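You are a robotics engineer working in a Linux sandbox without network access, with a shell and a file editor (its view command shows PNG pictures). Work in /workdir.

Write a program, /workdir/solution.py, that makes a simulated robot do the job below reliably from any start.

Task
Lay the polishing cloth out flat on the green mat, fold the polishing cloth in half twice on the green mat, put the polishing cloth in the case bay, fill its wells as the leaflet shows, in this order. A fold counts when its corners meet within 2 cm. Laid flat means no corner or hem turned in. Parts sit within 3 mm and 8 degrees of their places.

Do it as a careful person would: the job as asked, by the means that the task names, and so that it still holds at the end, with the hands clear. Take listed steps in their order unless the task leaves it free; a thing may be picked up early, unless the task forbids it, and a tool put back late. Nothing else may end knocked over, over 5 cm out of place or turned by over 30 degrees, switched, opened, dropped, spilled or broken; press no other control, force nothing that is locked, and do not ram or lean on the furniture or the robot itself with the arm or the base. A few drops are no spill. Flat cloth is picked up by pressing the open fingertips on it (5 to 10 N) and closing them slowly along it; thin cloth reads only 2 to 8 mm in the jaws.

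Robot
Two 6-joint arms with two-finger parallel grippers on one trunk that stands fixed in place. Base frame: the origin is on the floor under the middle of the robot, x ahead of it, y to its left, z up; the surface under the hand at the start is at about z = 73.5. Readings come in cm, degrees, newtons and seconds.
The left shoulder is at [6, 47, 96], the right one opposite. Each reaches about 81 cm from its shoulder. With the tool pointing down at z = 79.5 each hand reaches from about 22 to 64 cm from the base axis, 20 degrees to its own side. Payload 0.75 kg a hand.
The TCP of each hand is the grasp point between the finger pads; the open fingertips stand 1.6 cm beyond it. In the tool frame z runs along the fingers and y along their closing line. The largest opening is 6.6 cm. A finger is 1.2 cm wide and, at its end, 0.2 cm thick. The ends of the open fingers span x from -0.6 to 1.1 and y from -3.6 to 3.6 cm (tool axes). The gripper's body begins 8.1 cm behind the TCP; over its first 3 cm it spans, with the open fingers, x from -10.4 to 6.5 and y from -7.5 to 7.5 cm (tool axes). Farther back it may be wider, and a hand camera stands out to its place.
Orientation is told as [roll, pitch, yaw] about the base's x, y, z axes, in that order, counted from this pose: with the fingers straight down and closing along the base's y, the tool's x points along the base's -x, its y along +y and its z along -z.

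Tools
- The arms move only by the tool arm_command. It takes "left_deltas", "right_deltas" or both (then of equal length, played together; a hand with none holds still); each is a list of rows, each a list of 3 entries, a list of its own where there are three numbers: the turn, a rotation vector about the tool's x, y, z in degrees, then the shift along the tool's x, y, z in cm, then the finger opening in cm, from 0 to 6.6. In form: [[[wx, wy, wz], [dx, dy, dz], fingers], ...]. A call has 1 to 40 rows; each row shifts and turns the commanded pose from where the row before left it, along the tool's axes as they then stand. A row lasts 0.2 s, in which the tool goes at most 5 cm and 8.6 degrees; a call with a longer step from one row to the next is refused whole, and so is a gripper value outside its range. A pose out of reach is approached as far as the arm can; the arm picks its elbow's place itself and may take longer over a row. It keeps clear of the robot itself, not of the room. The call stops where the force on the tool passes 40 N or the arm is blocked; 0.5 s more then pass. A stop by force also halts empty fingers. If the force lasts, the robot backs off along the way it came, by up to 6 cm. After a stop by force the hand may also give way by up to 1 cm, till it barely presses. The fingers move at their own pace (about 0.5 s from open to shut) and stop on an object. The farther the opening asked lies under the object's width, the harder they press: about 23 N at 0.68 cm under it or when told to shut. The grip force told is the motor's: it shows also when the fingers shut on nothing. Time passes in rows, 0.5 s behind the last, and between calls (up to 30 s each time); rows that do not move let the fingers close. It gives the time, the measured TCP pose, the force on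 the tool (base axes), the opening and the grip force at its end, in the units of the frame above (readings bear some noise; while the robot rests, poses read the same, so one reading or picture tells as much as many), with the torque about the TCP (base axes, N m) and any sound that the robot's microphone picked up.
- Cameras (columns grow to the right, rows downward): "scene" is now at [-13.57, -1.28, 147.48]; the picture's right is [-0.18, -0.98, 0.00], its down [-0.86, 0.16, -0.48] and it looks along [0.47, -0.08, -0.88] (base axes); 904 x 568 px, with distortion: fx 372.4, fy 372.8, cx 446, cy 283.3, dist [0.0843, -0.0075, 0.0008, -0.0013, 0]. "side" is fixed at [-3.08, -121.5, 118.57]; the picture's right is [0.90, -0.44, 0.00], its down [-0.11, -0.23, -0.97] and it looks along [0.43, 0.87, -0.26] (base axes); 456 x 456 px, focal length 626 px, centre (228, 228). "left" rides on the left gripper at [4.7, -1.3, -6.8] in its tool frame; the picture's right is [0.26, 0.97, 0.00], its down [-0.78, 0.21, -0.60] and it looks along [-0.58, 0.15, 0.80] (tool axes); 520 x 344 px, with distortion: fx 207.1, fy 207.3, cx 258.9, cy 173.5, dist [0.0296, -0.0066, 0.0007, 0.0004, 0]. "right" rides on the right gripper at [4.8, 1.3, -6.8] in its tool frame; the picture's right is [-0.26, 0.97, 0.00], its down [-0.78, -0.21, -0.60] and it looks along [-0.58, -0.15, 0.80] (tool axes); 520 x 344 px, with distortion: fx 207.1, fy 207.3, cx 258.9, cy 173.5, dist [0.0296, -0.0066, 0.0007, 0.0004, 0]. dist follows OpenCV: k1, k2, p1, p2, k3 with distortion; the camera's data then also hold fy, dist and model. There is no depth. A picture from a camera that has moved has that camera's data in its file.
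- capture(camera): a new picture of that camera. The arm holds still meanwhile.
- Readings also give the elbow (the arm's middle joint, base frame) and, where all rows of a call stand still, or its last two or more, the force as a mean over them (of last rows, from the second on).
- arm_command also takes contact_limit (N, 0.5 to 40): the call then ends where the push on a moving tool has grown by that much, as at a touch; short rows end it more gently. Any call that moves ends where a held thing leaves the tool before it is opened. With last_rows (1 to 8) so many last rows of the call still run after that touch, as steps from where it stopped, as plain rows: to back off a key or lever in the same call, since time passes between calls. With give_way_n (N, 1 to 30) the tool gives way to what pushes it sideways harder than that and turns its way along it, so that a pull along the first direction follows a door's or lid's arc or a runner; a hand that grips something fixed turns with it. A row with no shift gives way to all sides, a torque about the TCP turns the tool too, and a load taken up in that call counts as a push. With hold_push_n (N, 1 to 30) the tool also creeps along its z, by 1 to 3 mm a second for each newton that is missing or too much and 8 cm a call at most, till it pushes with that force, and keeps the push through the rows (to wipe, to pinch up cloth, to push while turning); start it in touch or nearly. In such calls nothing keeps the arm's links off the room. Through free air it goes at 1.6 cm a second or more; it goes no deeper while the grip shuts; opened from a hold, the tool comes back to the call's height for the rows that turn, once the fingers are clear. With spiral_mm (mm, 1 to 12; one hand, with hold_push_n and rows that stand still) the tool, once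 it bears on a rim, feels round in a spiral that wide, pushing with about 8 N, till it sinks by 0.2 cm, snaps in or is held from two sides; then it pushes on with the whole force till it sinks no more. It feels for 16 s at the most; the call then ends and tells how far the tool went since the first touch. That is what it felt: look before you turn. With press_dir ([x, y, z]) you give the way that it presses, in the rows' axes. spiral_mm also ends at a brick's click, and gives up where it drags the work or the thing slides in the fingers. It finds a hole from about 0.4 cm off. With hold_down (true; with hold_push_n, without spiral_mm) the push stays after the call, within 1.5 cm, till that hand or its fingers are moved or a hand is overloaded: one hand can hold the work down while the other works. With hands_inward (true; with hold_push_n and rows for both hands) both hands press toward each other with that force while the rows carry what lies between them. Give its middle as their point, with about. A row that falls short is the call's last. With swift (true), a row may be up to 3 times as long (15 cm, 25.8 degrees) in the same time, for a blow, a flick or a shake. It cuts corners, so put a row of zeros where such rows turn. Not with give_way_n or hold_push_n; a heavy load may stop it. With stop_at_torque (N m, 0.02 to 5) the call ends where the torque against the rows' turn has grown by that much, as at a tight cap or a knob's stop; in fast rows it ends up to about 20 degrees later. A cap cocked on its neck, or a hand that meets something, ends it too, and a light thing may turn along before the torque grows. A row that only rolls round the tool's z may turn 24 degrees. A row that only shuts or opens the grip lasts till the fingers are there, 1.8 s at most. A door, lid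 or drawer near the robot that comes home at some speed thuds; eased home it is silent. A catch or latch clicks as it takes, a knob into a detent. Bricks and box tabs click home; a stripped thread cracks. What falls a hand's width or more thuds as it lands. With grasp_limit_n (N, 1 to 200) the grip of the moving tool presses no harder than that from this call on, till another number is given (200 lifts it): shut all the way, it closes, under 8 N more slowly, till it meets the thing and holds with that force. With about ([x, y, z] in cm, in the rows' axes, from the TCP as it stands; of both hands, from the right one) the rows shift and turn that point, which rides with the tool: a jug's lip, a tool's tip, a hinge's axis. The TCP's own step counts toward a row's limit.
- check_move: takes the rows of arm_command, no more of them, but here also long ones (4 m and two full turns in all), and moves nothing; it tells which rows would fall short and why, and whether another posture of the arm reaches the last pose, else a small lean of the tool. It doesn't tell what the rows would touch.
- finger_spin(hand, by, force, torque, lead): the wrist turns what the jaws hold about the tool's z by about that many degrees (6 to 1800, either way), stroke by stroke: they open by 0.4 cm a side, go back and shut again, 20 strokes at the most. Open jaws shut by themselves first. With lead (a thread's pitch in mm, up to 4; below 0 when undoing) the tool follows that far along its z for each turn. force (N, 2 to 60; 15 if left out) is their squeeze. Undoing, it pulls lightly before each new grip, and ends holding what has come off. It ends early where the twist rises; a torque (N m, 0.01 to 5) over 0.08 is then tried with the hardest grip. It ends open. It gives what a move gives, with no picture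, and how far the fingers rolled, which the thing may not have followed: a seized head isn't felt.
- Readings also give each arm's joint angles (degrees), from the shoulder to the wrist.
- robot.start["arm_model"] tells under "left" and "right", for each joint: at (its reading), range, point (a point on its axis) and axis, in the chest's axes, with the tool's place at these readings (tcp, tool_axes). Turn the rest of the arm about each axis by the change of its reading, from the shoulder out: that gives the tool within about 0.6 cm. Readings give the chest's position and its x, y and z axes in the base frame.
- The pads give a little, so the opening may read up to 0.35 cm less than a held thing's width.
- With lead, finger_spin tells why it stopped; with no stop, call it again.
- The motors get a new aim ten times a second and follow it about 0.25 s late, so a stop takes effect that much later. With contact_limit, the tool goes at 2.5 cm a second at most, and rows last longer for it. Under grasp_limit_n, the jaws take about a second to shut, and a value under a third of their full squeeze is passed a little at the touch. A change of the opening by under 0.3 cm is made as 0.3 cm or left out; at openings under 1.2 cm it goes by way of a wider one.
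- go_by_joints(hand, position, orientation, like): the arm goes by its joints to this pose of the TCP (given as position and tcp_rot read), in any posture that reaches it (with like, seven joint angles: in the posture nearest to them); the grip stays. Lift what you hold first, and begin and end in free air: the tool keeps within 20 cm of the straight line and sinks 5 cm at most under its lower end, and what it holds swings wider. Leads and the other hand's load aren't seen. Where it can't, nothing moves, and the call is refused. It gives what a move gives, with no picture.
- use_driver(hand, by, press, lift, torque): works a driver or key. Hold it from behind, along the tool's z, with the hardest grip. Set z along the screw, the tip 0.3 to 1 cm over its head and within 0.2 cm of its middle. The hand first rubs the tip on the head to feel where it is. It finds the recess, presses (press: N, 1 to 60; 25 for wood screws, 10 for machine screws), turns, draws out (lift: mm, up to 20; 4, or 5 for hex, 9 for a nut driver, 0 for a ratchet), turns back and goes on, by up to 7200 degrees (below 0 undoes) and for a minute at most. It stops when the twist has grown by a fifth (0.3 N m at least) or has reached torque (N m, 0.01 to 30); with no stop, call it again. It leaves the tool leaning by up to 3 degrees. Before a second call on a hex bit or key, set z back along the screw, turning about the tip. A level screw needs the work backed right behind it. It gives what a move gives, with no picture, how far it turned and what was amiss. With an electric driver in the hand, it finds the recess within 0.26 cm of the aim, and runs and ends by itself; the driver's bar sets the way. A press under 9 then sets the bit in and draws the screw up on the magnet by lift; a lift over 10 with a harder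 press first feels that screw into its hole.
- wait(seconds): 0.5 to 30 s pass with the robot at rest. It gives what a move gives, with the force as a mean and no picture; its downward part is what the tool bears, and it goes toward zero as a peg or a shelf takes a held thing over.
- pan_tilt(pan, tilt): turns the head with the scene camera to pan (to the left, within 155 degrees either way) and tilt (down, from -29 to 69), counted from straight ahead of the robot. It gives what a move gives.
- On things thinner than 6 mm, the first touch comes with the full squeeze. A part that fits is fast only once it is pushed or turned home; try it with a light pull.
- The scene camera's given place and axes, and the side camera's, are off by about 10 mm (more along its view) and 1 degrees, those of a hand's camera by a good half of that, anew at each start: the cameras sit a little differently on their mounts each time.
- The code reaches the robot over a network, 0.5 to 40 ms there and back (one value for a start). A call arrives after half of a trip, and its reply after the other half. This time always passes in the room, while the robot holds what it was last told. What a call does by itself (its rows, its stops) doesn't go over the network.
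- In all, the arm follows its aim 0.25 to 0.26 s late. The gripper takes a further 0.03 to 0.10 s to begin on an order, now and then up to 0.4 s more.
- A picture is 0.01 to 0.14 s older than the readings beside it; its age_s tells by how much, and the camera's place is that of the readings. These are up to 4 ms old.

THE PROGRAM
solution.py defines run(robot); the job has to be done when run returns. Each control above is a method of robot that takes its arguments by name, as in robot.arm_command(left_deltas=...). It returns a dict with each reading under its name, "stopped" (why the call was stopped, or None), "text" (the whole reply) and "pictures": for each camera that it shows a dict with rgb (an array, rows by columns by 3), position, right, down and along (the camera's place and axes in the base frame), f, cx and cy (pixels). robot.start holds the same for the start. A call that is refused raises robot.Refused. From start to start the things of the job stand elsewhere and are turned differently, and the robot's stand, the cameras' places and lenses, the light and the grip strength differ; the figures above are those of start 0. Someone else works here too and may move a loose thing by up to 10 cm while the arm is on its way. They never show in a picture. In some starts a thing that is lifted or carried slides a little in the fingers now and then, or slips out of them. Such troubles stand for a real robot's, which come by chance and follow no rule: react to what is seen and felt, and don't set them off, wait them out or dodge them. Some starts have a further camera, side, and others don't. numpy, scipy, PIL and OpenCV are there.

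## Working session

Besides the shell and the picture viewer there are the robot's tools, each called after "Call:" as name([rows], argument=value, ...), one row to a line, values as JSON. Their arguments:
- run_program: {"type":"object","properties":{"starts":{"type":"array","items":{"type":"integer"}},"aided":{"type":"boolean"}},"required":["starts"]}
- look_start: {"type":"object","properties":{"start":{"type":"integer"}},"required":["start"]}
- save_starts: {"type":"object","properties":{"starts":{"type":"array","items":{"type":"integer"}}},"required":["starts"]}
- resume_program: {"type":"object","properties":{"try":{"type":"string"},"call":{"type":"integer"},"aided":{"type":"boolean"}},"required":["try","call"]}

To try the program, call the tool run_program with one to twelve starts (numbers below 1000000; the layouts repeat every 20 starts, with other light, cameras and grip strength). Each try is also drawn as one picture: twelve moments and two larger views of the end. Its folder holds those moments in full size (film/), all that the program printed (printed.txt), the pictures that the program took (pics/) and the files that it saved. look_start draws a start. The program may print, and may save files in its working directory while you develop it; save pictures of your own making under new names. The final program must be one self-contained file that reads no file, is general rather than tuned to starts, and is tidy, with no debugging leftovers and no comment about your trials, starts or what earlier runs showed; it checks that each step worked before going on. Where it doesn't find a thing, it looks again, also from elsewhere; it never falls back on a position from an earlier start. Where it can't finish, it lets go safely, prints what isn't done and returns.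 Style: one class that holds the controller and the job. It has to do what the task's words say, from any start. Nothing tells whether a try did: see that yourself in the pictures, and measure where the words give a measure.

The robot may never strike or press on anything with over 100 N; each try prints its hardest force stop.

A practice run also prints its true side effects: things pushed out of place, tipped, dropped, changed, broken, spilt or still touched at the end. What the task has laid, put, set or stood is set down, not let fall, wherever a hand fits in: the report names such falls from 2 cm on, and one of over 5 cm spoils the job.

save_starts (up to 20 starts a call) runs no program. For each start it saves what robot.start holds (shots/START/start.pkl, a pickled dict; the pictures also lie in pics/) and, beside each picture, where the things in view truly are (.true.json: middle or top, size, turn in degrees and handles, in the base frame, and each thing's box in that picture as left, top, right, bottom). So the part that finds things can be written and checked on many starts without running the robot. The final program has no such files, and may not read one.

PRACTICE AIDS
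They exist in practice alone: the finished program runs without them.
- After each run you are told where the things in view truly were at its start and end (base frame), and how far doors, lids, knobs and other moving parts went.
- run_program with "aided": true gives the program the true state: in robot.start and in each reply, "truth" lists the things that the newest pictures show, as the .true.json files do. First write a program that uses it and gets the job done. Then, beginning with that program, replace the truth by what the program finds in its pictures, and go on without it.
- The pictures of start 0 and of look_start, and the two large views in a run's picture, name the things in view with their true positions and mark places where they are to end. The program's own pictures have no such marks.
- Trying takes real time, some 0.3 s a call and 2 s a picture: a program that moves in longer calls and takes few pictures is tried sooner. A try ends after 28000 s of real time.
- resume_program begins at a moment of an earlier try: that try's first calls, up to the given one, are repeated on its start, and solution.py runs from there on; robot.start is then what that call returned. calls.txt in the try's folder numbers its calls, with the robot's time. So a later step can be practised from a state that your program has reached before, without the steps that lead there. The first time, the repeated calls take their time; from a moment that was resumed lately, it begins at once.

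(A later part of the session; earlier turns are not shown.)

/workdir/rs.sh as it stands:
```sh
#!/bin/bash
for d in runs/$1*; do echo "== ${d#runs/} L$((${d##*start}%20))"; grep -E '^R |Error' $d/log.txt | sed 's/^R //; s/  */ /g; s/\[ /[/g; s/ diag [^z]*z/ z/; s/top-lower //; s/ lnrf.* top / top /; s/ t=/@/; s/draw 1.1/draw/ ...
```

```bash
cd /workdir && ls && wc -l src/*.py && cat tmp/exp_cyc.py && ls runs | tail -15
```

```text
__pycache__
base.py
cm.py
cu.py
dev.py
dv.py
exp.py
fing.py
hm.py
ident.py
kin.py
lg.py
lg2.sh
mock.py
mont.py
pdata.py
pics
plan1.py
rs.sh
runs
shots
solution.py
sq.py
src
src_079
src_086
src_090
src_093
src_095
start0
tm.py
tmp
tw.py
v.sh
vis.py
vv.sh
vw.py
   164 src/00_head.py
   277 src/10_arms.py
   234 src/20_cams.py
   120 src/30_cloth_sight.py
   192 src/40_cloth_hand.py
   251 src/45_flat.py
   272 src/50_fold.py
   241 src/60_parts_sight.py
   159 src/70_parts.py
    58 src/90_job.py
  1968 total
import sys; sys.path.insert(0,'/workdir')
from dev import *
from dev import print
import traceback
class X(Dev):
    LIMIT=480
    stage=None
    def see_cloth(s):
        if s.robot.clock>s.LIMIT+150: raise RuntimeError('time')
        s.sight=super().see_cloth(); return s.sight
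    def is_flat(s,sight,lenience=0):
        r=super().is_flat(sight,lenience)
        if r: report(s,'flat %s'%r,sight)
        return r
    def draw_out(s,sight,i,f): print('R draw',i); return super().draw_out(sight,i,f)
    def lay_out(s,c,way,i): r=super().lay_out(c,way,i); print('R','AB'[int(way>0)]+('' if r else '-fail')+('-in' if i>2 else '')+'@%.0f'%s.robot.clock); return r
    def pull_corners(s,sight): print('R pull'); return super().pull_corners(sight)
    def peek(s,tag):
        if s.stage is not None and tag in ('down','hung','tilted','laid'):
            c=truth(s); s.stage.append((tag,c,{h:s.pose(h) for h in HANDS},dict((h,s.reading[h+'_opening']) for h in HANDS),getattr(s,'across',0)))
    def views(s,sight,n):
        a=s.fold_heading+90; centre=at_height(sight['box'].mean(0),MAT_Z); corner=s.box_corner(sight,a+45)['tip']
        for tag,h,p,yaw in (('o','left',centre+UP*15+toward(a+90)*2,a-90),('a','left',corner+UP*5,a-135),('b','left',corner+UP*7,a-90),('c','left',corner+UP*6+toward(a+45)*3,a-135),('r','right',centre+UP*13-toward(a)*2,a)):
            if tag=='r': s.park()
            axes=s.leaning(h,p,yaw)
            if axes is None: print('R no view',tag); continue
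            s.approach({h:(p,axes)},OPEN); cam=s.look_placed(h); save_pic(s,cam,'%d%s'%(n,tag))
        s.park()
    def cycle(s,n,rng):
        s.BACK=rng.choice([16.5,19]); s.SHIFT=rng.choice([0.3,0.7]); s.TILT=rng.choice([0,30]); v=dict(B=float(s.BACK),S=float(s.SHIFT),T=int(s.TILT))
        sight=s.lay_flat()
        if sight is None: return False
        r=s.fold_once(sight); s.put_down(); sight=s.see_cloth(); print('R fold_once',r,'strip?',s.is_strip(sight),'a%.0f'%sight['area']); strip_report(s,sight)
        if not s.is_strip(sight): return True
        c0=s.corners(); k0=s.k-1; s.stage=[]; r=s.fold_again(sight); stage,s.stage=s.stage,None; s.put_down(); sight=s.see_cloth()
        print('R fold_again',r,v,'square?',s.is_square(sight),'a%.0f'%sight['area'],np.round(sight['sides'],1),'t=%.0f'%s.robot.clock)
        if not r:
            s.layered=True
            return True
        square_report(s,s.across)
        pickle.dump(dict(v=v,strip=c0,k0=k0,grip=s.strip,stage=stage,end=s.corners(),across=s.across,k=s.k-1,sight=sight,mat=s.mat),open('cyc_%d.pkl'%n,'wb'))
        s.views(sight,n)
        if s.robot.clock>330 or START//20%2:
            r=s.stow_cloth(sight); s.put_down(); r2=s.cloth_in_bay(); s.snap('bay'); c=s.corners(); b=s.in_case(*BAY[:2])
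            print('R bay',r,r2,((c-b)@s.case_axes)[:,:2].mean(0).round(1),'z',(c[:,2]-FLOOR_Z).round(1),'SPREAD %.2f'%norm(c[:,None]-c[None]).max()); return False
        print('R unfold'); s.unfold(sight,s.fold_heading+135)
        return True
def run(robot):
    s=Dev(robot); s.__class__=X; s.across=0; rng=np.random.default_rng(START)
    try:
        s.setup(); s.survey()
        for n in range(9):
            if not s.cycle(n,rng) or s.robot.clock>s.LIMIT+30: break
    except Exception: print(traceback.format_exc())
    finally: s.held=None; s.look_away()
093_start430
093_start438
094_start0
095_start440
095_start441
095_start442
095_start443
095_start444
095_start445
095_start447
095_start448
095_start449
095_start452
095_start454
095_start458
```

Call:
run_program(starts=[461,463,464,465,467,474,480,482,488,491,496,499], aided=true)

```text
start 461: the program ran to its end; ended at 643 s after 487 calls; force stops 2, the hardest at 40 N; side effects: none; picture: runs/096_start461/film.png
truly, at the start (base frame, cm): polishing cloth middle [57.3, 41.9, 75.0], its own corners [[62.3, 47.9, 74.1], [54.1, 44.9, 73.6], [45.7, 33.3, 74.2], [68.7, 41.2, 73.6]], 32% lying open; green mat top [51.0, 16.0, 73.7], turned -90.0 degrees; case bay top [56.5, -15.0, 73.9], turned -90.0 degrees; lens spray middle [42.1, -30.5, 77.9], turned -99.0 degrees; dust blower middle [40.8, -15.4, 77.9], turned -153.0 degrees; swab tube middle [33.8, -9.8, 77.3], turned 54.0 degrees; dusting brush middle [32.0, -18.3, 77.1], turned -76.0 degrees; grease pot middle [38.0, -21.5, 75.3], turned -94.0 degrees; colour filter middle [40.7, -8.1, 75.1], turned 174.0 degrees; colour filter middle [35.4, -27.6, 75.1], turned -119.0 degrees; optics care case middle [56.5, -20.0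, 74.7], turned -90.0 degrees; narrow copper plate middle [37.0, -39.5, 74.9], turned -90.0 degrees; wide copper plate middle [37.0, -44.5, 74.9], turned -90.0 degrees
truly, at the end (base frame, cm): polishing cloth middle [46.9, 16.3, 74.2], its own corners [[46.7, 27.7, 73.8], [36.2, 32.9, 73.8], [32.9, 3.2, 74.2], [54.7, 3.3, 73.8]], 73% lying open; green mat top [51.0, 16.0, 73.7], turned -90.0 degrees; case bay top [56.5, -15.0, 73.9], turned -90.0 degrees; lens spray middle [42.1, -30.5, 77.9], turned -99.0 degrees; dust blower middle [40.8, -15.4, 77.9], turned -153.0 degrees; swab tube middle [33.8, -9.8, 77.3], turned 54.0 degrees; dusting brush middle [32.0, -18.3, 77.1], turned -76.0 degrees; grease pot middle [38.0, -21.5, 75.3], turned -94.0 degrees; colour filter middle [40.7, -8.1, 75.1], turned 174.0 degrees; colour filter middle [35.4, -27.6, 75.1], turned -119.0 degrees; wide copper plate middle [37.0, -44.5, 74.9], turned -90.0 degrees; wide copper plate middle [37.0, -51.3, 74.9], turned -90.0 degrees; narrow copper plate middle [37.0, -39.5, 74.9], turned -90.0 degrees; plate rest middle [37.0, -48.5, 74.1], turned 0.0 degrees; narrow copper plate middle [37.0, -56.7, 74.9], turned -90.0 degrees; lower cell frame middle [47.0, -50.0, 74.1], turned -90.0 degrees

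start 463: the program ran to its end; ended at 428 s after 324 calls; force stops 0; side effects: none; picture: runs/096_start463/film.png
truly, at the start (base frame, cm): polishing cloth middle [47.6, 26.3, 75.3], its own corners [[50.8, 33.7, 75.0], [44.9, 27.6, 73.6], [42.4, 13.7, 74.6], [55.5, 28.4, 73.6]], 23% lying open; green mat top [46.0, 6.0, 73.7], turned -90.0 degrees; case bay top [51.5, -25.0, 73.9], turned -90.0 degrees; lens spray middle [34.1, -27.6, 77.9], turned -39.0 degrees; dust blower middle [36.2, -18.2, 77.9], turned -57.0 degrees; swab tube middle [36.8, -34.3, 77.3], turned -85.0 degrees; dusting brush middle [32.0, -42.7, 77.1], turned -41.0 degrees; grease pot middle [41.4, -48.8, 75.3], turned -94.0 degrees; colour filter middle [26.9, -31.6, 75.1], turned -22.0 degrees; colour filter middle [27.8, -20.5, 75.1], turned -107.0 degrees; optics care case middle [51.5, -30.0, 74.7], turned -90.0 degrees
truly, at the end (base frame, cm): polishing cloth middle [49.7, -22.3, 75.2], its own corners [[60.1, -20.5, 74.4], [58.3, -16.8, 74.7], [50.3, -10.5, 73.8], [44.5, -12.0, 76.8]], 35% lying open; green mat top [46.0, 6.0, 73.7], turned -90.0 degrees; case bay top [51.5, -25.0, 73.9], turned -90.0 degrees; lens spray middle [34.1, -27.6, 77.9], turned -39.0 degrees; dust blower middle [36.2, -18.2, 77.9], turned -57.0 degrees; swab tube middle [36.8, -34.3, 77.3], turned -85.0 degrees; dusting brush middle [32.0, -42.7, 77.1], turned -41.0 degrees; grease pot middle [41.4, -48.8, 75.3], turned -94.0 degrees; colour filter middle [26.9, -31.6, 75.1], turned -22.0 degrees; colour filter middle [27.8, -20.5, 75.1], turned -107.0 degrees; narrow copper plate middle [32.0, -49.5, 74.9], turned -90.0 degrees; wide copper plate middle [32.0, -54.5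, 74.9], turned -90.0 degrees; plate rest middle [32.0, -58.5, 74.1], turned 0.0 degrees; wide copper plate middle [32.0, -61.3, 74.9], turned -90.0 degrees; narrow copper plate middle [32.0, -66.7, 74.9], turned -90.0 degrees; lower cell frame middle [42.0, -60.0, 74.1], turned -90.0 degrees

start 464: the program ran to its end; ended at 306 s after 234 calls; force stops 0; side effects: none; picture: runs/096_start464/film.png
truly, at the start (base frame, cm): polishing cloth middle [50.1, 27.2, 75.3], its own corners [[50.8, 34.2, 73.6], [46.3, 26.8, 73.6], [49.2, 13.9, 73.8], [59.5, 32.4, 73.6]], 26% lying open; green mat top [51.0, 1.0, 73.7], turned -90.0 degrees; case bay top [56.5, -30.0, 73.9], turned -90.0 degrees; lens spray middle [31.9, -44.8, 77.9], turned -91.0 degrees; dust blower middle [39.4, -31.6, 77.9], turned 161.0 degrees; swab tube middle [41.1, -40.1, 77.3], turned 78.0 degrees; dusting brush middle [38.8, -25.9, 77.1], turned -176.0 degrees; grease pot middle [33.8, -20.1, 75.3], turned -129.0 degrees; colour filter middle [33.2, -39.1, 75.1], turned -27.0 degrees; colour filter middle [32.5, -31.4, 75.1], turned -113.0 degrees; optics care case middle [56.5, -35.0, 74.7], turned -90.0 degrees; narrow copper plate middle [37.0, -54.5, 74.9], turned -90.0 degrees
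truly, at the end (base frame, cm): polishing cloth middle [56.5, -31.6, 74.3], its own corners [[64.4, -25.8, 74.1], [61.9, -22.9, 74.6], [62.2, -22.7, 74.0], [63.9, -25.8, 74.5]], 29% lying open; green mat top [51.0, 1.0, 73.7], turned -90.0 degrees; case bay top [56.5, -30.0, 73.9], turned -90.0 degrees; lens spray middle [31.9, -44.8, 77.9], turned -91.0 degrees; dust blower middle [39.4, -31.6, 77.9], turned 161.0 degrees; swab tube middle [41.1, -40.1, 77.3], turned 78.0 degrees; dusting brush middle [38.8, -25.9, 77.1], turned -176.0 degrees; grease pot middle [33.8, -20.1, 75.3], turned -129.0 degrees; colour filter middle [33.2, -39.1, 75.1], turned -27.0 degrees; colour filter middle [32.5, -31.4, 75.1], turned -113.0 degrees; narrow copper plate middle [37.0, -54.5, 74.9], turned -90.0 degrees; wide copper plate middle [37.0, -59.5, 74.9], turned -90.0 degrees; plate rest middle [37.0, -63.5, 74.1], turned 0.0 degrees; wide copper plate middle [37.0, -66.3, 74.9], turned -90.0 degrees; narrow copper plate middle [37.0, -71.7, 74.9], turned -90.0 degrees; lower cell frame middle [47.0, -65.0, 74.1], turned -90.0 degrees

start 465: the program ran to its end; ended at 642 s after 444 calls; force stops 21, the hardest at 41 N; side effects: none; picture: runs/096_start465/film.png
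truly, at the start (base frame, cm): polishing cloth middle [56.5, 47.8, 74.9], its own corners [[56.3, 56.7, 71.7], [51.7, 49.4, 73.6], [50.8, 36.8, 73.6], [62.8, 47.9, 73.6]], 28% lying open; green mat top [56.0, 16.0, 73.7], turned -90.0 degrees; case bay top [61.5, -15.0, 73.9], turned -90.0 degrees; lens spray middle [44.5, -11.1, 77.9], turned 142.0 degrees; dust blower middle [38.8, -13.1, 77.9], turned -10.0 degrees; swab tube middle [43.3, -22.1, 77.3], turned 38.0 degrees; dusting brush middle [48.4, -39.2, 77.1], turned 141.0 degrees; grease pot middle [37.8, -19.6, 75.3], turned -93.0 degrees; colour filter middle [46.4, -27.6, 75.1], turned 33.0 degrees; colour filter middle [37.2, -29.1, 75.1], turned -14.0 degrees; narrow copper plate middle [42.0, -39.5, 74.9], turned -90.0 degrees; optics care case middle [61.5, -20.0, 74.7], turned -90.0 degrees; wide copper plate middle [42.0, -44.5, 74.9], turned -90.0 degrees; plate rest middle [42.0, -48.5, 74.1], turned 0.0 degrees; wide copper plate middle [42.0, -51.3, 74.9], turned -90.0 degrees; lower cell frame middle [52.0, -50.0, 74.1], turned -90.0 degrees
truly, at the end (base frame, cm): polishing cloth middle [49.7, 3.7, 75.4], its own corners [[41.8, 8.2, 73.8], [51.7, 7.2, 74.2], [52.2, -4.9, 73.6], [48.7, 3.1, 73.8]], 18% lying open; green mat top [56.0, 16.0, 73.7], turned -90.0 degrees; case bay top [61.5, -15.0, 73.9], turned -90.0 degrees; lens spray middle [44.5, -11.1, 77.9], turned 142.0 degrees; dust blower middle [38.8, -13.1, 77.9], turned -10.0 degrees; swab tube middle [43.3, -22.1, 77.3], turned 38.0 degrees; dusting brush middle [48.4, -39.2, 77.1], turned 141.0 degrees; grease pot middle [37.8, -19.6, 75.3], turned -93.0 degrees; colour filter middle [46.4, -27.6, 75.1], turned 33.0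 degrees; colour filter middle [37.2, -29.1, 75.1], turned -14.0 degrees; wide copper plate middle [42.0, -44.5, 74.9], turned -90.0 degrees; wide copper plate middle [42.0, -51.3, 74.9], turned -90.0 degrees; narrow copper plate middle [42.0, -39.5, 74.9], turned -90.0 degrees; plate rest middle [42.0, -48.5, 74.1], turned 0.0 degrees; narrow copper plate middle [42.0, -56.7, 74.9], turned -90.0 degrees; lower cell frame middle [52.0, -50.0, 74.1], turned -90.0 degrees

start 467: the program ran to its end; ended at 425 s after 336 calls; force stops 0; side effects: none; picture: runs/096_start467/film.png
truly, at the start (base frame, cm): polishing cloth middle [44.8, 22.6, 75.2], its own corners [[48.9, 28.4, 74.7], [41.8, 24.7, 73.6], [36.3, 14.6, 73.8], [55.6, 21.6, 73.6]], 25% lying open; green mat top [51.0, -4.0, 73.7], turned -90.0 degrees; case bay top [56.5, -35.0, 73.9], turned -90.0 degrees; lens spray middle [33.5, -46.0, 77.9], turned -143.0 degrees; dust blower middle [41.6, -35.1, 77.9], turned -109.0 degrees; swab tube middle [30.6, -26.1, 77.3], turned -20.0 degrees; dusting brush middle [32.9, -50.8, 77.1], turned 14.0 degrees; grease pot middle [36.7, -27.6, 75.3], turned 53.0 degrees; colour filter middle [40.0, -41.1, 75.1], turned -78.0 degrees; colour filter middle [34.5, -39.5, 75.1], turned -114.0 degrees; optics care case middle [56.5, -40.0, 74.7], turned -90.0 degrees; narrow copper plate middle [37.0, -59.5, 74.9], turned -90.0 degrees; wide copper plate middle [37.0, -64.5, 74.9], turned -90.0 degrees; plate rest middle [37.0, -68.5, 74.1], turned 0.0 degrees
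truly, at the end (base frame, cm): polishing cloth middle [56.9, -35.4, 74.5], its own corners [[64.4, -29.9, 74.5], [64.3, -27.4, 74.0], [61.2, -25.5, 74.2], [63.0, -31.2, 74.7]], 27% lying open; green mat top [51.0, -4.0, 73.7], turned -90.0 degrees; case bay top [56.5, -35.0, 73.9], turned -90.0 degrees; lens spray middle [33.5, -46.0, 77.9], turned -143.0 degrees; dust blower middle [41.6, -35.1, 77.9], turned -109.0 degrees; swab tube middle [30.6, -26.1, 77.3], turned -20.0 degrees; dusting brush middle [32.9, -50.8, 77.1], turned 14.0 degrees; grease pot middle [36.7, -27.6, 75.3], turned 53.0 degrees; colour filter middle [40.0, -41.1, 75.1], turned -78.0 degrees; colour filter middle [34.5, -39.5, 75.1], turned -114.0 degrees; narrow copper plate middle [37.0, -59.5, 74.9], turned -90.0 degrees; wide copper plate middle [37.0, -64.5, 74.9], turned -90.0 degrees; plate rest middle [37.0, -68.5, 74.1], turned 0.0 degrees; wide copper plate middle [37.0, -71.3, 74.9], turned -90.0 degrees

start 474: the program ran to its end; ended at 660 s after 481 calls; force stops 3, the hardest at 40 N; side effects: none; picture: runs/096_start474/film.png
truly, at the start (base frame, cm): polishing cloth middle [50.5, 41.1, 75.2], its own corners [[55.3, 47.3, 74.3], [47.7, 43.9, 73.6], [41.7, 31.7, 73.8], [60.2, 39.8, 73.6]], 26% lying open; green mat top [46.0, 16.0, 73.7], turned -90.0 degrees; case bay top [51.5, -15.0, 73.9], turned -90.0 degrees; lens spray middle [36.8, -15.5, 77.9], turned 145.0 degrees; dust blower middle [30.0, -13.3, 77.9], turned 38.0 degrees; swab tube middle [35.0, -6.5, 77.3], turned -136.0 degrees; dusting brush middle [35.0, -24.1, 77.1], turned -80.0 degrees; grease pot middle [29.6, -20.7, 75.3], turned 160.0 degrees; colour filter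 middle [29.1, -28.4, 75.1], turned -61.0 degrees; colour filter middle [36.7, -32.0, 75.1], turned 147.0 degrees; optics care case middle [51.5, -20.0, 74.7], turned -90.0 degrees; narrow copper plate middle [32.0, -39.5, 74.9], turned -90.0 degrees; wide copper plate middle [32.0, -44.5, 74.9], turned -90.0 degrees
truly, at the end (base frame, cm): polishing cloth middle [36.1, 13.0, 74.1], its own corners [[43.2, 27.0, 73.8], [42.8, 27.9, 74.3], [41.5, -1.3, 74.6], [41.8, -2.2, 73.8]], 49% lying open; green mat top [46.0, 16.0, 73.7], turned -90.0 degrees; case bay top [51.5, -15.0, 73.9], turned -90.0 degrees; lens spray middle [36.8, -15.5, 77.9], turned 145.0 degrees; dust blower middle [30.0, -13.3, 77.9], turned 38.0 degrees; swab tube middle [34.7, -2.7, 74.8], turned -165.0 degrees; dusting brush middle [35.0, -24.1, 77.1], turned -80.0 degrees; grease pot middle [29.6, -20.7, 75.3], turned 160.0 degrees; colour filter middle [29.1, -28.4, 75.1], turned -61.0 degrees; colour filter middle [36.7, -32.0, 75.1], turned 147.0 degrees; wide copper plate middle [32.0, -44.5, 74.9], turned -90.0 degrees; narrow copper plate middle [32.0, -39.5, 74.9], turned -90.0 degrees; wide copper plate middle [32.0, -51.3, 74.9], turned -90.0 degrees; plate rest middle [32.0, -48.5, 74.1], turned 0.0 degrees; narrow copper plate middle [32.0, -56.7, 74.9], turned -90.0 degrees; lower cell frame middle [42.0, -50.0, 74.1], turned -90.0 degrees

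start 480: the program ran to its end; ended at 324 s after 235 calls; force stops 0; side effects: cc cloth on the floor; picture: runs/096_start480/film.png
truly, at the start (base frame, cm): polishing cloth middle [51.6, 38.3, 74.9], its own corners [[55.9, 45.3, 72.0], [48.5, 39.7, 73.6], [42.5, 30.1, 73.6], [62.6, 35.6, 73.6]], 27% lying open; green mat top [51.0, 6.0, 73.7], turned -90.0 degrees; case bay top [56.5, -25.0, 73.9], turned -90.0 degrees; lens spray middle [32.7, -27.9, 77.9], turned 76.0 degrees; dust blower middle [41.3, -27.2, 77.9], turned -83.0 degrees; swab tube middle [33.1, -17.2, 77.3], turned -169.0 degrees; dusting brush middle [42.0, -33.4, 77.1], turned -109.0 degrees; grease pot middle [41.3, -20.6, 75.3], turned 159.0 degrees; colour filter middle [36.6, -38.0, 75.1], turned -121.0 degrees; colour filter middle [49.2, -49.6, 75.1], turned 172.0 degrees
truly, at the end (base frame, cm): polishing cloth middle [27.0, 6.4, 1.9], its own corners [[28.7, -7.4, 1.1], [36.9, 12.9, 0.1], [34.8, 16.2, 0.7], [31.0, -6.9, 0.2]], 37% lying open; green mat top [51.0, 6.0, 73.7], turned -90.0 degrees; case bay top [56.5, -25.0, 73.9], turned -90.0 degrees; lens spray middle [32.7, -27.9, 77.9], turned 76.0 degrees; dust blower middle [41.3, -27.2, 77.9], turned -83.0 degrees; swab tube middle [33.1, -17.2, 77.3], turned -169.0 degrees; dusting brush middle [42.0, -33.4, 77.1], turned -109.0 degrees; grease pot middle [41.3, -20.6, 75.3], turned 159.0 degrees; colour filter middle [36.6, -38.0, 75.1], turned -121.0 degrees; colour filter middle [49.2, -49.6, 75.1], turned 172.0 degrees; narrow copper plate middle [37.0, -49.5, 74.9], turned -90.0 degrees; wide copper plate middle [37.0, -54.5, 74.9], turned -90.0 degrees; plate rest middle [37.0,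 -58.5, 74.1], turned 0.0 degrees; wide copper plate middle [37.0, -61.3, 74.9], turned -90.0 degrees; narrow copper plate middle [37.0, -66.7, 74.9], turned -90.0 degrees; lower cell frame middle [47.0, -60.0, 74.1], turned -90.0 degrees

start 482: the program ran to its end; ended at 410 s after 311 calls; force stops 0; side effects: none; picture: runs/096_start482/film.png
truly, at the start (base frame, cm): polishing cloth middle [46.0, 44.3, 74.4], its own corners [[39.6, 51.6, 64.7], [42.0, 45.5, 73.6], [42.3, 31.7, 73.6], [53.0, 46.0, 73.8]], 24% lying open; green mat top [46.0, 11.0, 73.7], turned -90.0 degrees; case bay top [51.5, -20.0, 73.9], turned -90.0 degrees; lens spray middle [27.3, -31.9, 77.9], turned 96.0 degrees; dust blower middle [34.7, -25.3, 77.9], turned -6.0 degrees; swab tube middle [39.6, -44.9, 77.3], turned 174.0 degrees; dusting brush middle [33.4, -31.0, 77.1], turned 92.0 degrees; grease pot middle [27.3, -12.3, 75.3], turned -8.0 degrees; colour filter middle [34.8, -18.8, 75.1], turned -117.0 degrees; colour filter middle [34.9, -37.1, 75.1], turned 33.0 degrees
truly, at the end (base frame, cm): polishing cloth middle [52.8, -20.0, 74.5], its own corners [[61.1, -17.0, 76.1], [60.4, -13.1, 74.0], [59.8, -12.9, 74.1], [60.9, -17.7, 76.0]], 27% lying open; green mat top [46.0, 11.0, 73.7], turned -90.0 degrees; case bay top [51.5, -20.0, 73.9], turned -90.0 degrees; lens spray middle [27.3, -31.9, 77.9], turned 96.0 degrees; dust blower middle [34.7, -25.3, 77.9], turned -6.0 degrees; swab tube middle [39.6, -44.9, 77.3], turned 174.0 degrees; dusting brush middle [33.4, -31.0, 77.1], turned 92.0 degrees; grease pot middle [27.3, -12.3, 75.3], turned -8.0 degrees; colour filter middle [34.8, -18.8, 75.1], turned -117.0 degrees; colour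 filter middle [34.9, -37.1, 75.1], turned 33.0 degrees; wide copper plate middle [32.0, -49.5, 74.9], turned -90.0 degrees; narrow copper plate middle [32.0, -44.5, 74.9], turned -90.0 degrees; wide copper plate middle [32.0, -56.3, 74.9], turned -90.0 degrees; plate rest middle [32.0, -53.5, 74.1], turned 0.0 degrees; narrow copper plate middle [32.0, -61.7, 74.9], turned -90.0 degrees; lower cell frame middle [42.0, -55.0, 74.1], turned -90.0 degrees

start 488: the program ran to its end; ended at 509 s after 392 calls; force stops 0; side effects: none; picture: runs/096_start488/film.png
truly, at the start (base frame, cm): polishing cloth middle [43.5, 29.1, 75.1], its own corners [[48.3, 34.5, 74.0], [40.3, 31.5, 73.6], [32.0, 20.9, 73.6], [55.7, 27.6, 73.6]], 31% lying open; green mat top [46.0, 1.0, 73.7], turned -90.0 degrees; case bay top [51.5, -30.0, 73.9], turned -90.0 degrees; lens spray middle [36.2, -36.2, 77.9], turned -44.0 degrees; dust blower middle [35.5, -45.2, 77.9], turned -137.0 degrees; swab tube middle [37.6, -53.6, 77.3], turned 157.0 degrees; dusting brush middle [30.1, -23.6, 77.1], turned -164.0 degrees; grease pot middle [35.0, -22.9, 75.3], turned 93.0 degrees; colour filter middle [29.3, -41.5, 75.1], turned 104.0 degrees; colour filter middle [33.7, -29.1, 75.1], turned -3.0 degrees; optics care case middle [51.5, -35.0, 74.7], turned -90.0 degrees; narrow copper plate middle [32.0, -54.5, 74.9], turned -90.0 degrees; wide copper plate middle [32.0, -59.5, 74.9], turned -90.0 degrees
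truly, at the end (base frame, cm): polishing cloth middle [50.1, -31.6, 74.5], its own corners [[53.5, -21.8, 74.5], [56.7, -24.6, 74.5], [57.3, -24.7, 74.5], [54.8, -23.1, 74.0]], 27% lying open; green mat top [46.0, 1.0, 73.7], turned -90.0 degrees; case bay top [51.5, -30.0, 73.9], turned -90.0 degrees; lens spray middle [36.2, -36.2, 77.9], turned -44.0 degrees; dust blower middle [35.5, -45.2, 77.9], turned -137.0 degrees; swab tube middle [37.6, -53.6, 77.3], turned 157.0 degrees; dusting brush middle [30.1, -23.6, 77.1], turned -164.0 degrees; grease pot middle [35.0, -22.9, 75.3], turned 93.0 degrees; colour filter middle [29.3, -41.5, 75.1], turned 104.0 degrees; colour filter middle [33.7, -29.1, 75.1], turned -3.0 degrees; narrow copper plate middle [32.0, -54.5, 74.9], turned -90.0 degrees; wide copper plate middle [32.0, -59.5, 74.9], turned -90.0 degrees; plate rest middle [32.0, -63.5, 74.1], turned 0.0 degrees; wide copper plate middle [32.0, -66.3, 74.9], turned -90.0 degrees; narrow copper plate middle [32.0, -71.7, 74.9], turned -90.0 degrees; lower cell frame middle [42.0, -65.0, 74.1], turned -90.0 degrees

start 491: the program ran to its end; ended at 648 s after 507 calls; force stops 1, the hardest at 40 N; side effects: none; picture: runs/096_start491/film.png
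truly, at the start (base frame, cm): polishing cloth middle [51.0, 36.2, 75.2], its own corners [[56.3, 41.8, 74.3], [47.6, 38.7, 73.6], [40.8, 27.7, 73.9], [62.0, 33.2, 73.6]], 28% lying open; green mat top [51.0, 11.0, 73.7], turned -90.0 degrees; case bay top [56.5, -20.0, 73.9], turned -90.0 degrees; lens spray middle [39.1, -21.0, 77.9], turned -94.0 degrees; dust blower middle [41.4, -31.5, 77.9], turned 17.0 degrees; swab tube middle [43.1, -42.2, 77.3], turned -54.0 degrees; dusting brush middle [41.6, -13.8, 77.1], turned -69.0 degrees; grease pot middle [49.8, -44.0, 75.3], turned 5.0 degrees; colour filter middle [32.0, -37.3, 75.1], turned -30.0 degrees; colour filter middle [35.0, -28.5, 75.1], turned -117.0 degrees; optics care case middle [56.5, -25.0, 74.7], turned -90.0 degrees; narrow copper plate middle [37.0, -44.5, 74.9], turned -90.0 degrees; wide copper plate middle [37.0, -49.5, 74.9], turned -90.0 degrees; plate rest middle [37.0, -53.5, 74.1], turned 0.0 degrees; wide copper plate middle [37.0, -56.3, 74.9], turned -90.0 degrees; lower cell frame middle [47.0, -55.0, 74.1], turned -90.0 degrees
truly, at the end (base frame, cm): polishing cloth middle [50.0, 8.4, 73.8], its own corners [[35.1, -5.8, 74.3], [35.9, 23.9, 74.0], [65.1, 22.8, 73.8], [62.5, -4.3, 73.8]], 99% lying open; green mat top [51.0, 11.0, 73.7], turned -90.0 degrees; case bay top [56.5, -20.0, 73.9], turned -90.0 degrees; lens spray middle [39.1, -21.0, 77.9], turned -94.0 degrees; dust blower middle [41.4, -31.5, 77.9], turned 17.0 degrees; swab tube middle [43.1, -42.2, 77.3], turned -54.0 degrees; dusting brush middle [41.6, -13.8, 77.1], turned -69.0 degrees; grease pot middle [49.8, -44.0, 75.3], turned 5.0 degrees; colour filter middle [32.0, -37.3, 75.1], turned -30.0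 degrees; colour filter middle [35.0, -28.5, 75.1], turned -117.0 degrees; wide copper plate middle [37.0, -49.5, 74.9], turned -90.0 degrees; narrow copper plate middle [37.0, -44.5, 74.9], turned -90.0 degrees; wide copper plate middle [37.0, -56.3, 74.9], turned -90.0 degrees; plate rest middle [37.0, -53.5, 74.1], turned 0.0 degrees; narrow copper plate middle [37.0, -61.7, 74.9], turned -90.0 degrees; lower cell frame middle [47.0, -55.0, 74.1], turned -90.0 degrees

start 496: the program ran to its end; ended at 475 s after 365 calls; force stops 0; side effects: none; picture: runs/096_start496/film.png
truly, at the start (base frame, cm): polishing cloth middle [53.9, 31.5, 75.1], its own corners [[58.1, 37.3, 74.4], [50.8, 34.1, 73.6], [44.6, 22.0, 73.8], [65.3, 31.5, 73.6]], 29% lying open; green mat top [51.0, 6.0, 73.7], turned -90.0 degrees; case bay top [56.5, -25.0, 73.9], turned -90.0 degrees; lens spray middle [40.6, -23.8, 77.9], turned 167.0 degrees; dust blower middle [41.1, -33.0, 77.9], turned -13.0 degrees; swab tube middle [41.8, -40.3, 77.3], turned -88.0 degrees; dusting brush middle [33.5, -27.0, 77.1], turned 90.0 degrees; grease pot middle [31.8, -33.6, 75.3], turned 25.0 degrees; colour filter middle [59.1, -48.8, 75.1], turned -75.0 degrees; colour filter middle [41.3, -15.7, 75.1], turned 53.0 degrees; optics care case middle [56.5, -30.0, 74.7], turned -90.0 degrees; narrow copper plate middle [37.0, -49.5, 74.9], turned -90.0 degrees; wide copper plate middle [37.0, -54.5, 74.9], turned -90.0 degrees; plate rest middle [37.0, -58.5, 74.1], turned 0.0 degrees; lower cell frame middle [47.0, -60.0, 74.1], turned -90.0 degrees; wide copper plate middle [37.0, -61.3, 74.9], turned -90.0 degrees
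truly, at the end (base frame, cm): polishing cloth middle [55.4, -25.2, 74.5], its own corners [[63.2, -19.5, 74.8], [62.2, -16.5, 74.0], [61.2, -15.6, 74.0], [61.0, -21.2, 74.5]], 28% lying open; green mat top [51.0, 6.0, 73.7], turned -90.0 degrees; case bay top [56.5, -25.0, 73.9], turned -90.0 degrees; lens spray middle [40.6, -23.8, 77.9], turned 167.0 degrees; dust blower middle [41.1, -33.0, 77.9], turned -13.0 degrees; swab tube middle [41.8, -40.3, 77.3], turned -88.0 degrees; dusting brush middle [33.5, -27.0, 77.1], turned 90.0 degrees; grease pot middle [31.8, -33.6, 75.3], turned 25.0 degrees; colour filter middle [59.1, -48.8, 75.1], turned -75.0 degrees; colour filter middle [41.3, -15.7, 75.1], turned 53.0 degrees; narrow copper plate middle [37.0, -49.5, 74.9], turned -90.0 degrees; wide copper plate middle [37.0, -54.5, 74.9], turned -90.0 degrees; plate rest middle [37.0, -58.5, 74.1], turned 0.0 degrees; wide copper plate middle [37.0, -61.3, 74.9], turned -90.0 degrees; narrow copper plate middle [37.0, -66.7, 74.9], turned -90.0 degrees; lower cell frame middle [47.0, -60.0, 74.1], turned -90.0 degrees

start 499: the program ran to its end; ended at 658 s after 475 calls; force stops 1, the hardest at 40 N; side effects: none; picture: runs/096_start499/film.png
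truly, at the start (base frame, cm): polishing cloth middle [54.1, 36.4, 74.0], its own corners [[49.9, 42.3, 64.3], [50.6, 35.6, 73.6], [52.3, 21.6, 73.6], [65.8, 40.3, 70.2]], 29% lying open; green mat top [51.0, 1.0, 73.7], turned -90.0 degrees; case bay top [56.5, -30.0, 73.9], turned -90.0 degrees; lens spray middle [33.3, -28.9, 77.9], turned -7.0 degrees; dust blower middle [39.3, -36.7, 77.9], turned -105.0 degrees; swab tube middle [30.3, -50.6, 77.3], turned -45.0 degrees; dusting brush middle [41.6, -29.7, 77.1], turned -76.0 degrees; grease pot middle [38.9, -44.9, 75.3], turned -172.0 degrees; colour filter middle [31.4, -34.9, 75.1], turned -80.0 degrees; colour filter middle [37.0, -22.0, 75.1], turned 81.0 degrees; narrow copper plate middle [37.0, -54.5, 74.9], turned -90.0 degrees; optics care case middle [56.5, -35.0, 74.7], turned -90.0 degrees; wide copper plate middle [37.0, -59.5, 74.9], turned -90.0 degrees; plate rest middle [37.0, -63.5, 74.1], turned 0.0 degrees; wide copper plate middle [37.0, -66.3, 74.9], turned -90.0 degrees
truly, at the end (base frame, cm): polishing cloth middle [55.6, -3.3, 74.0], its own corners [[68.4, 12.1, 74.0], [39.6, 9.0, 73.8], [43.6, -19.5, 74.1], [66.4, -12.5, 76.5]], 88% lying open; green mat top [51.0, 1.0, 73.7], turned -90.0 degrees; case bay top [56.5, -30.0, 73.9], turned -90.0 degrees; lens spray middle [33.3, -28.9, 77.9], turned -7.0 degrees; dust blower middle [39.3, -36.7, 77.9], turned -105.0 degrees; swab tube middle [30.3, -50.6, 77.3], turned -45.0 degrees; dusting brush middle [41.6, -29.7, 77.1], turned -76.0 degrees; grease pot middle [38.9, -44.9, 75.3], turned -172.0 degrees; colour filter middle [31.4, -34.9, 75.1], turned -80.0 degrees; colour filter middle [36.9, -22.0, 75.1], turned 84.0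 degrees; narrow copper plate middle [37.0, -54.5, 74.9], turned -90.0 degrees; wide copper plate middle [37.0, -59.5, 74.9], turned -90.0 degrees; plate rest middle [37.0, -63.5, 74.1], turned 0.0 degrees; wide copper plate middle [37.0, -66.3, 74.9], turned -90.0 degrees; narrow copper plate middle [37.0, -71.7, 74.9], turned -90.0 degrees; lower cell frame middle [47.0, -65.0, 74.1], turned -90.0 degrees
```

```bash
cd /workdir && cp -r src src_096 && ./rs.sh 096 900
```

```text
== 096_start461 L1
draw; A@96; pull; pull; pull; B@230; pull; draw; A@345; B@392; pull; pull; B@494; pull; draw; A@634;  if s.robot.clock>s.LIMIT+150: raise RuntimeError('time')
RuntimeError: time
stops: force 2 left 0 short 0
== 096_start463 L3
draw; A@95; B@153; A@209; B@255; pull; flat True a879 top 0.7 over -1.2 #6; fold_once True strip? True a450; fold1 left [0.3 0.5 0.3] right [0.3 0.7 0. ] hem [-0. 0.1 0.5] sides [15.4 30.5] #7
fold_again True {'B': 19.0, 'S': 0.7, 'T': 0} square? False a255 [17.2 19.1]@366
square along [5.8 2.9 -2. -6.6] out [-0.8 1.6 -4.4 3.4] z [0.6 0.6 0.3 0.2] SPREAD 13.10 #8
bay True False [1.6 10.3] z [0.5 0.8 -0.1 2.9] SPREAD 17.93
stops: force 0 left 0 short 0
== 096_start464 L4
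draw; A@97; pull; pull; flat True a875 top 0.9 over -1.2 #4; fold_once True strip? True a446; fold1 left [0. 0.4 0.2] right [0.2 -0.3 0.7] hem [-3.4 2.9 0.3] sides [15.2 30.4] #5
fold_again True {'B': 16.5, 'S': 0.7, 'T': 0} square? False a239 [15.5 17.5]@245
square along [1.8 -1.6 -1.1 0.9] out [-1.1 1.1 1. -0.8] z [0.2 0.6 0.1 0.5] SPREAD 4.07 #6
bay True True [6.8 6.2] z [0.2 0.7 0.1 0.6] SPREAD 3.86
stops: force 0 left 0 short 0
== 096_start465 L5
draw; A@110; draw; A@214; draw 3.2; A-fail-in@262; draw 3.2; draw 3.2; A-in@377; draw 3.2; draw 3.2; A-in@492; B-fail-in@539; draw; draw;  if s.robot.clock>s.LIMIT+150: raise RuntimeError('time')
RuntimeError: time
stops: force 21 left 1 short 0
== 096_start467 L7
draw; A@90; pull; B@161; A@204; pull; pull; flat True a875 top 0.7 over -0.6 #7; fold_once True strip? True a447; fold1 left [0.4 0.4 0.5] right [0.2 -0.2 0.1] hem [-3.6 -0.2 0.3] sides [15.1 30.6] #8
fold_again True {'B': 16.5, 'S': 0.7, 'T': 30} square? True a219 [15.5 15.6]@356
square along [1.2 1.1 -1.8 -0.6] out [-1.1 0.4 1. -0.4] z [0.5 0.1 0.8 1.3] SPREAD 3.67 #9
bay True True [6.6 6.7] z [0.6 0.1 0.3 0.8] SPREAD 6.00
stops: force 0 left 0 short 0
== 096_start474 L14
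draw; A@104; draw; draw; B@187; draw 3.2; A-fail-in@221; draw 3.2; A-fail@278; A-fail-in@302; draw 3.2; B-in@369; draw 3.2; A-fail@421; draw; A@505; B@547; A@594; pull; flat True a854 top 1.5 over -0.9 #19;  if s.robot.clock>s.LIMIT+150: raise RuntimeError('time')
RuntimeError: time
stops: force 3 left 1 short 0
== 096_start480 L0
draw; A@95; pull; flat True a869 top 1.5 over -1.4 #3; fold_once True strip? True a448; fold1 left [0.1 0.2 0.1] right [0.4 -0.3 0.7] hem [-3.6 0. 0.3] sides [15.3 30.4] #4
fold_again True {'B': 19.0, 'S': 0.7, 'T': 0} square? True a230 [15.6 16.4]@218
square along [1.7 -0.8 -1.5 0.6] out [-1.4 1.1 1.2 -0.9] z [0.2 0.6 0.1 0.5] SPREAD 4.12 #5
unfold; B-in@317; stops: force 0 left 0 short 0
== 096_start482 L2
draw; A-fail@75; A@134; B@179; pull; pull; pull; flat True a865 top 0.8 over -1.4 #7; fold_once True strip? True a444; fold1 left [0.1 0.6 0.7] right [-0.1 0.7 0.4] hem [-0.5 -3.2 0.5] sides [15.3 30.1] #8
fold_again True {'B': 16.5, 'S': 0.7, 'T': 0} square? True a233 [15.3 16.4]@349
square along [1.8 -1.1 -1.9 1.2] out [-1.7 1.2 1. -0.5] z [0.1 0.1 0.1 0.7] SPREAD 4.49 #9
bay True False [8.6 4.7] z [2.2 0.1 0.2 2.1] SPREAD 5.28
stops: force 0 left 0 short 0
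== 096_start488 L8
draw; A@89; pull; pull; flat True a864 top 0.7 over -1.3 #4; fold_once True strip? True a432; fold1 left [0.8 -0.5 0.1] right [0.4 -0.9 0.7] hem [-1. 3.6 0.3] sides [15. 30.1] #5
fold_again True {'B': 19.0, 'S': 0.3, 'T': 30} square? True a218 [15.1 15.5]@235
square along [-0.2 0.5 0. -0.3] out [0.9 -1.4 0.3 0.3] z [0.7 0.6 0.1 0.8] SPREAD 2.41 #6
unfold; A@333; pull; flat True a879 top 0.7 over -0.6 #9; fold_once True strip? True a441; fold1 left [0.1 1.3 0. ] right [1. 1.1 0.1] hem [-1.5 2.7 0.3] sides [15.1 30.7] #10
fold_again True {'B': 16.5, 'S': 0.3, 'T': 30} square? True a229 [15.8 16.9]@448
square along [-1.6 1.5 0.6 -0.5] out [1.4 -1.6 0.1 0. ] z [0.5 0.6 0.8 0.1] SPREAD 4.32 #11
bay True True [4. 6.7] z [0.6 0.6 0.6 0.1] SPREAD 4.78
stops: force 0 left 0 short 0
== 096_start491 L11
draw; A@94; pull; pull; flat True a871 top 1.2 over -1.0 #4; fold_once True strip? True a444; fold1 left [0. 0.4 0.5] right [0.2 0. 0.4] hem [-3.5 -2.8 0.3] sides [15.3 30.3] #5
fold_again True {'B': 16.5, 'S': 0.7, 'T': 0} square? True a234 [15.9 17.3]@241
square along [1.6 -1.2 -1.2 0.7] out [-1.1 1.1 0.9 -0.8] z [0.2 0.4 0.1 0.7] SPREAD 3.53 #6
unfold; A@342; B@385; A@443; pull; pull; B@544; A@584; pull; pull;  if s.robot.clock>s.LIMIT+150: raise RuntimeError('time')
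RuntimeError: time
stops: force 1 left 0 short 0
== 096_start496 L16
draw; A@94; pull; pull; pull; B@228; A@277; pull; flat True a875 top 0.8 over -0.6 #8; fold_once True strip? True a467; fold1 left [3.4 -2.1 0.4] right [-0.6 -2. 0.1] hem [-3.7 0.2 0.6] sides [16.6 31.7] #9
fold_again True {'B': 16.5, 'S': 0.7, 'T': 30} square? True a217 [15.1 16.4]@412
square along [2.2 -0.1 -1.6 -0.6] out [-1.3 1.4 1.1 -1.1] z [0.2 0.1 0.1 1.1] SPREAD 4.50 #10
bay True True [5. 6.8] z [0.9 0.1 0.1 0.6] SPREAD 5.63
stops: force 0 left 1 short 0
== 096_start499 L19
draw; A@93; pull; flat True a867 top 0.5 over -0.9 #3; fold_once True strip? True a437; fold1 left [0.2 0.2 0.2] right [0.2 0. 0.6] hem [-3.4 3.4 0.3] sides [15.1 30. ] #4
fold_again True {'B': 19.0, 'S': 0.7, 'T': 0} square? True a220 [15.3 16.3]@228
square along [1.5 -1. 0.1 -0.5] out [-1.4 1.3 -0.2 0.3] z [0.3 0.3 0.1 0.5] SPREAD 3.68 #5
unfold; A-fail@293; draw; draw 3.2; A-fail@412; draw 3.2; A@527; B@574; A@625; pull;  if s.robot.clock>s.LIMIT+150: raise RuntimeError('time')
RuntimeError: time
stops: force 1 left 2 short 0
```

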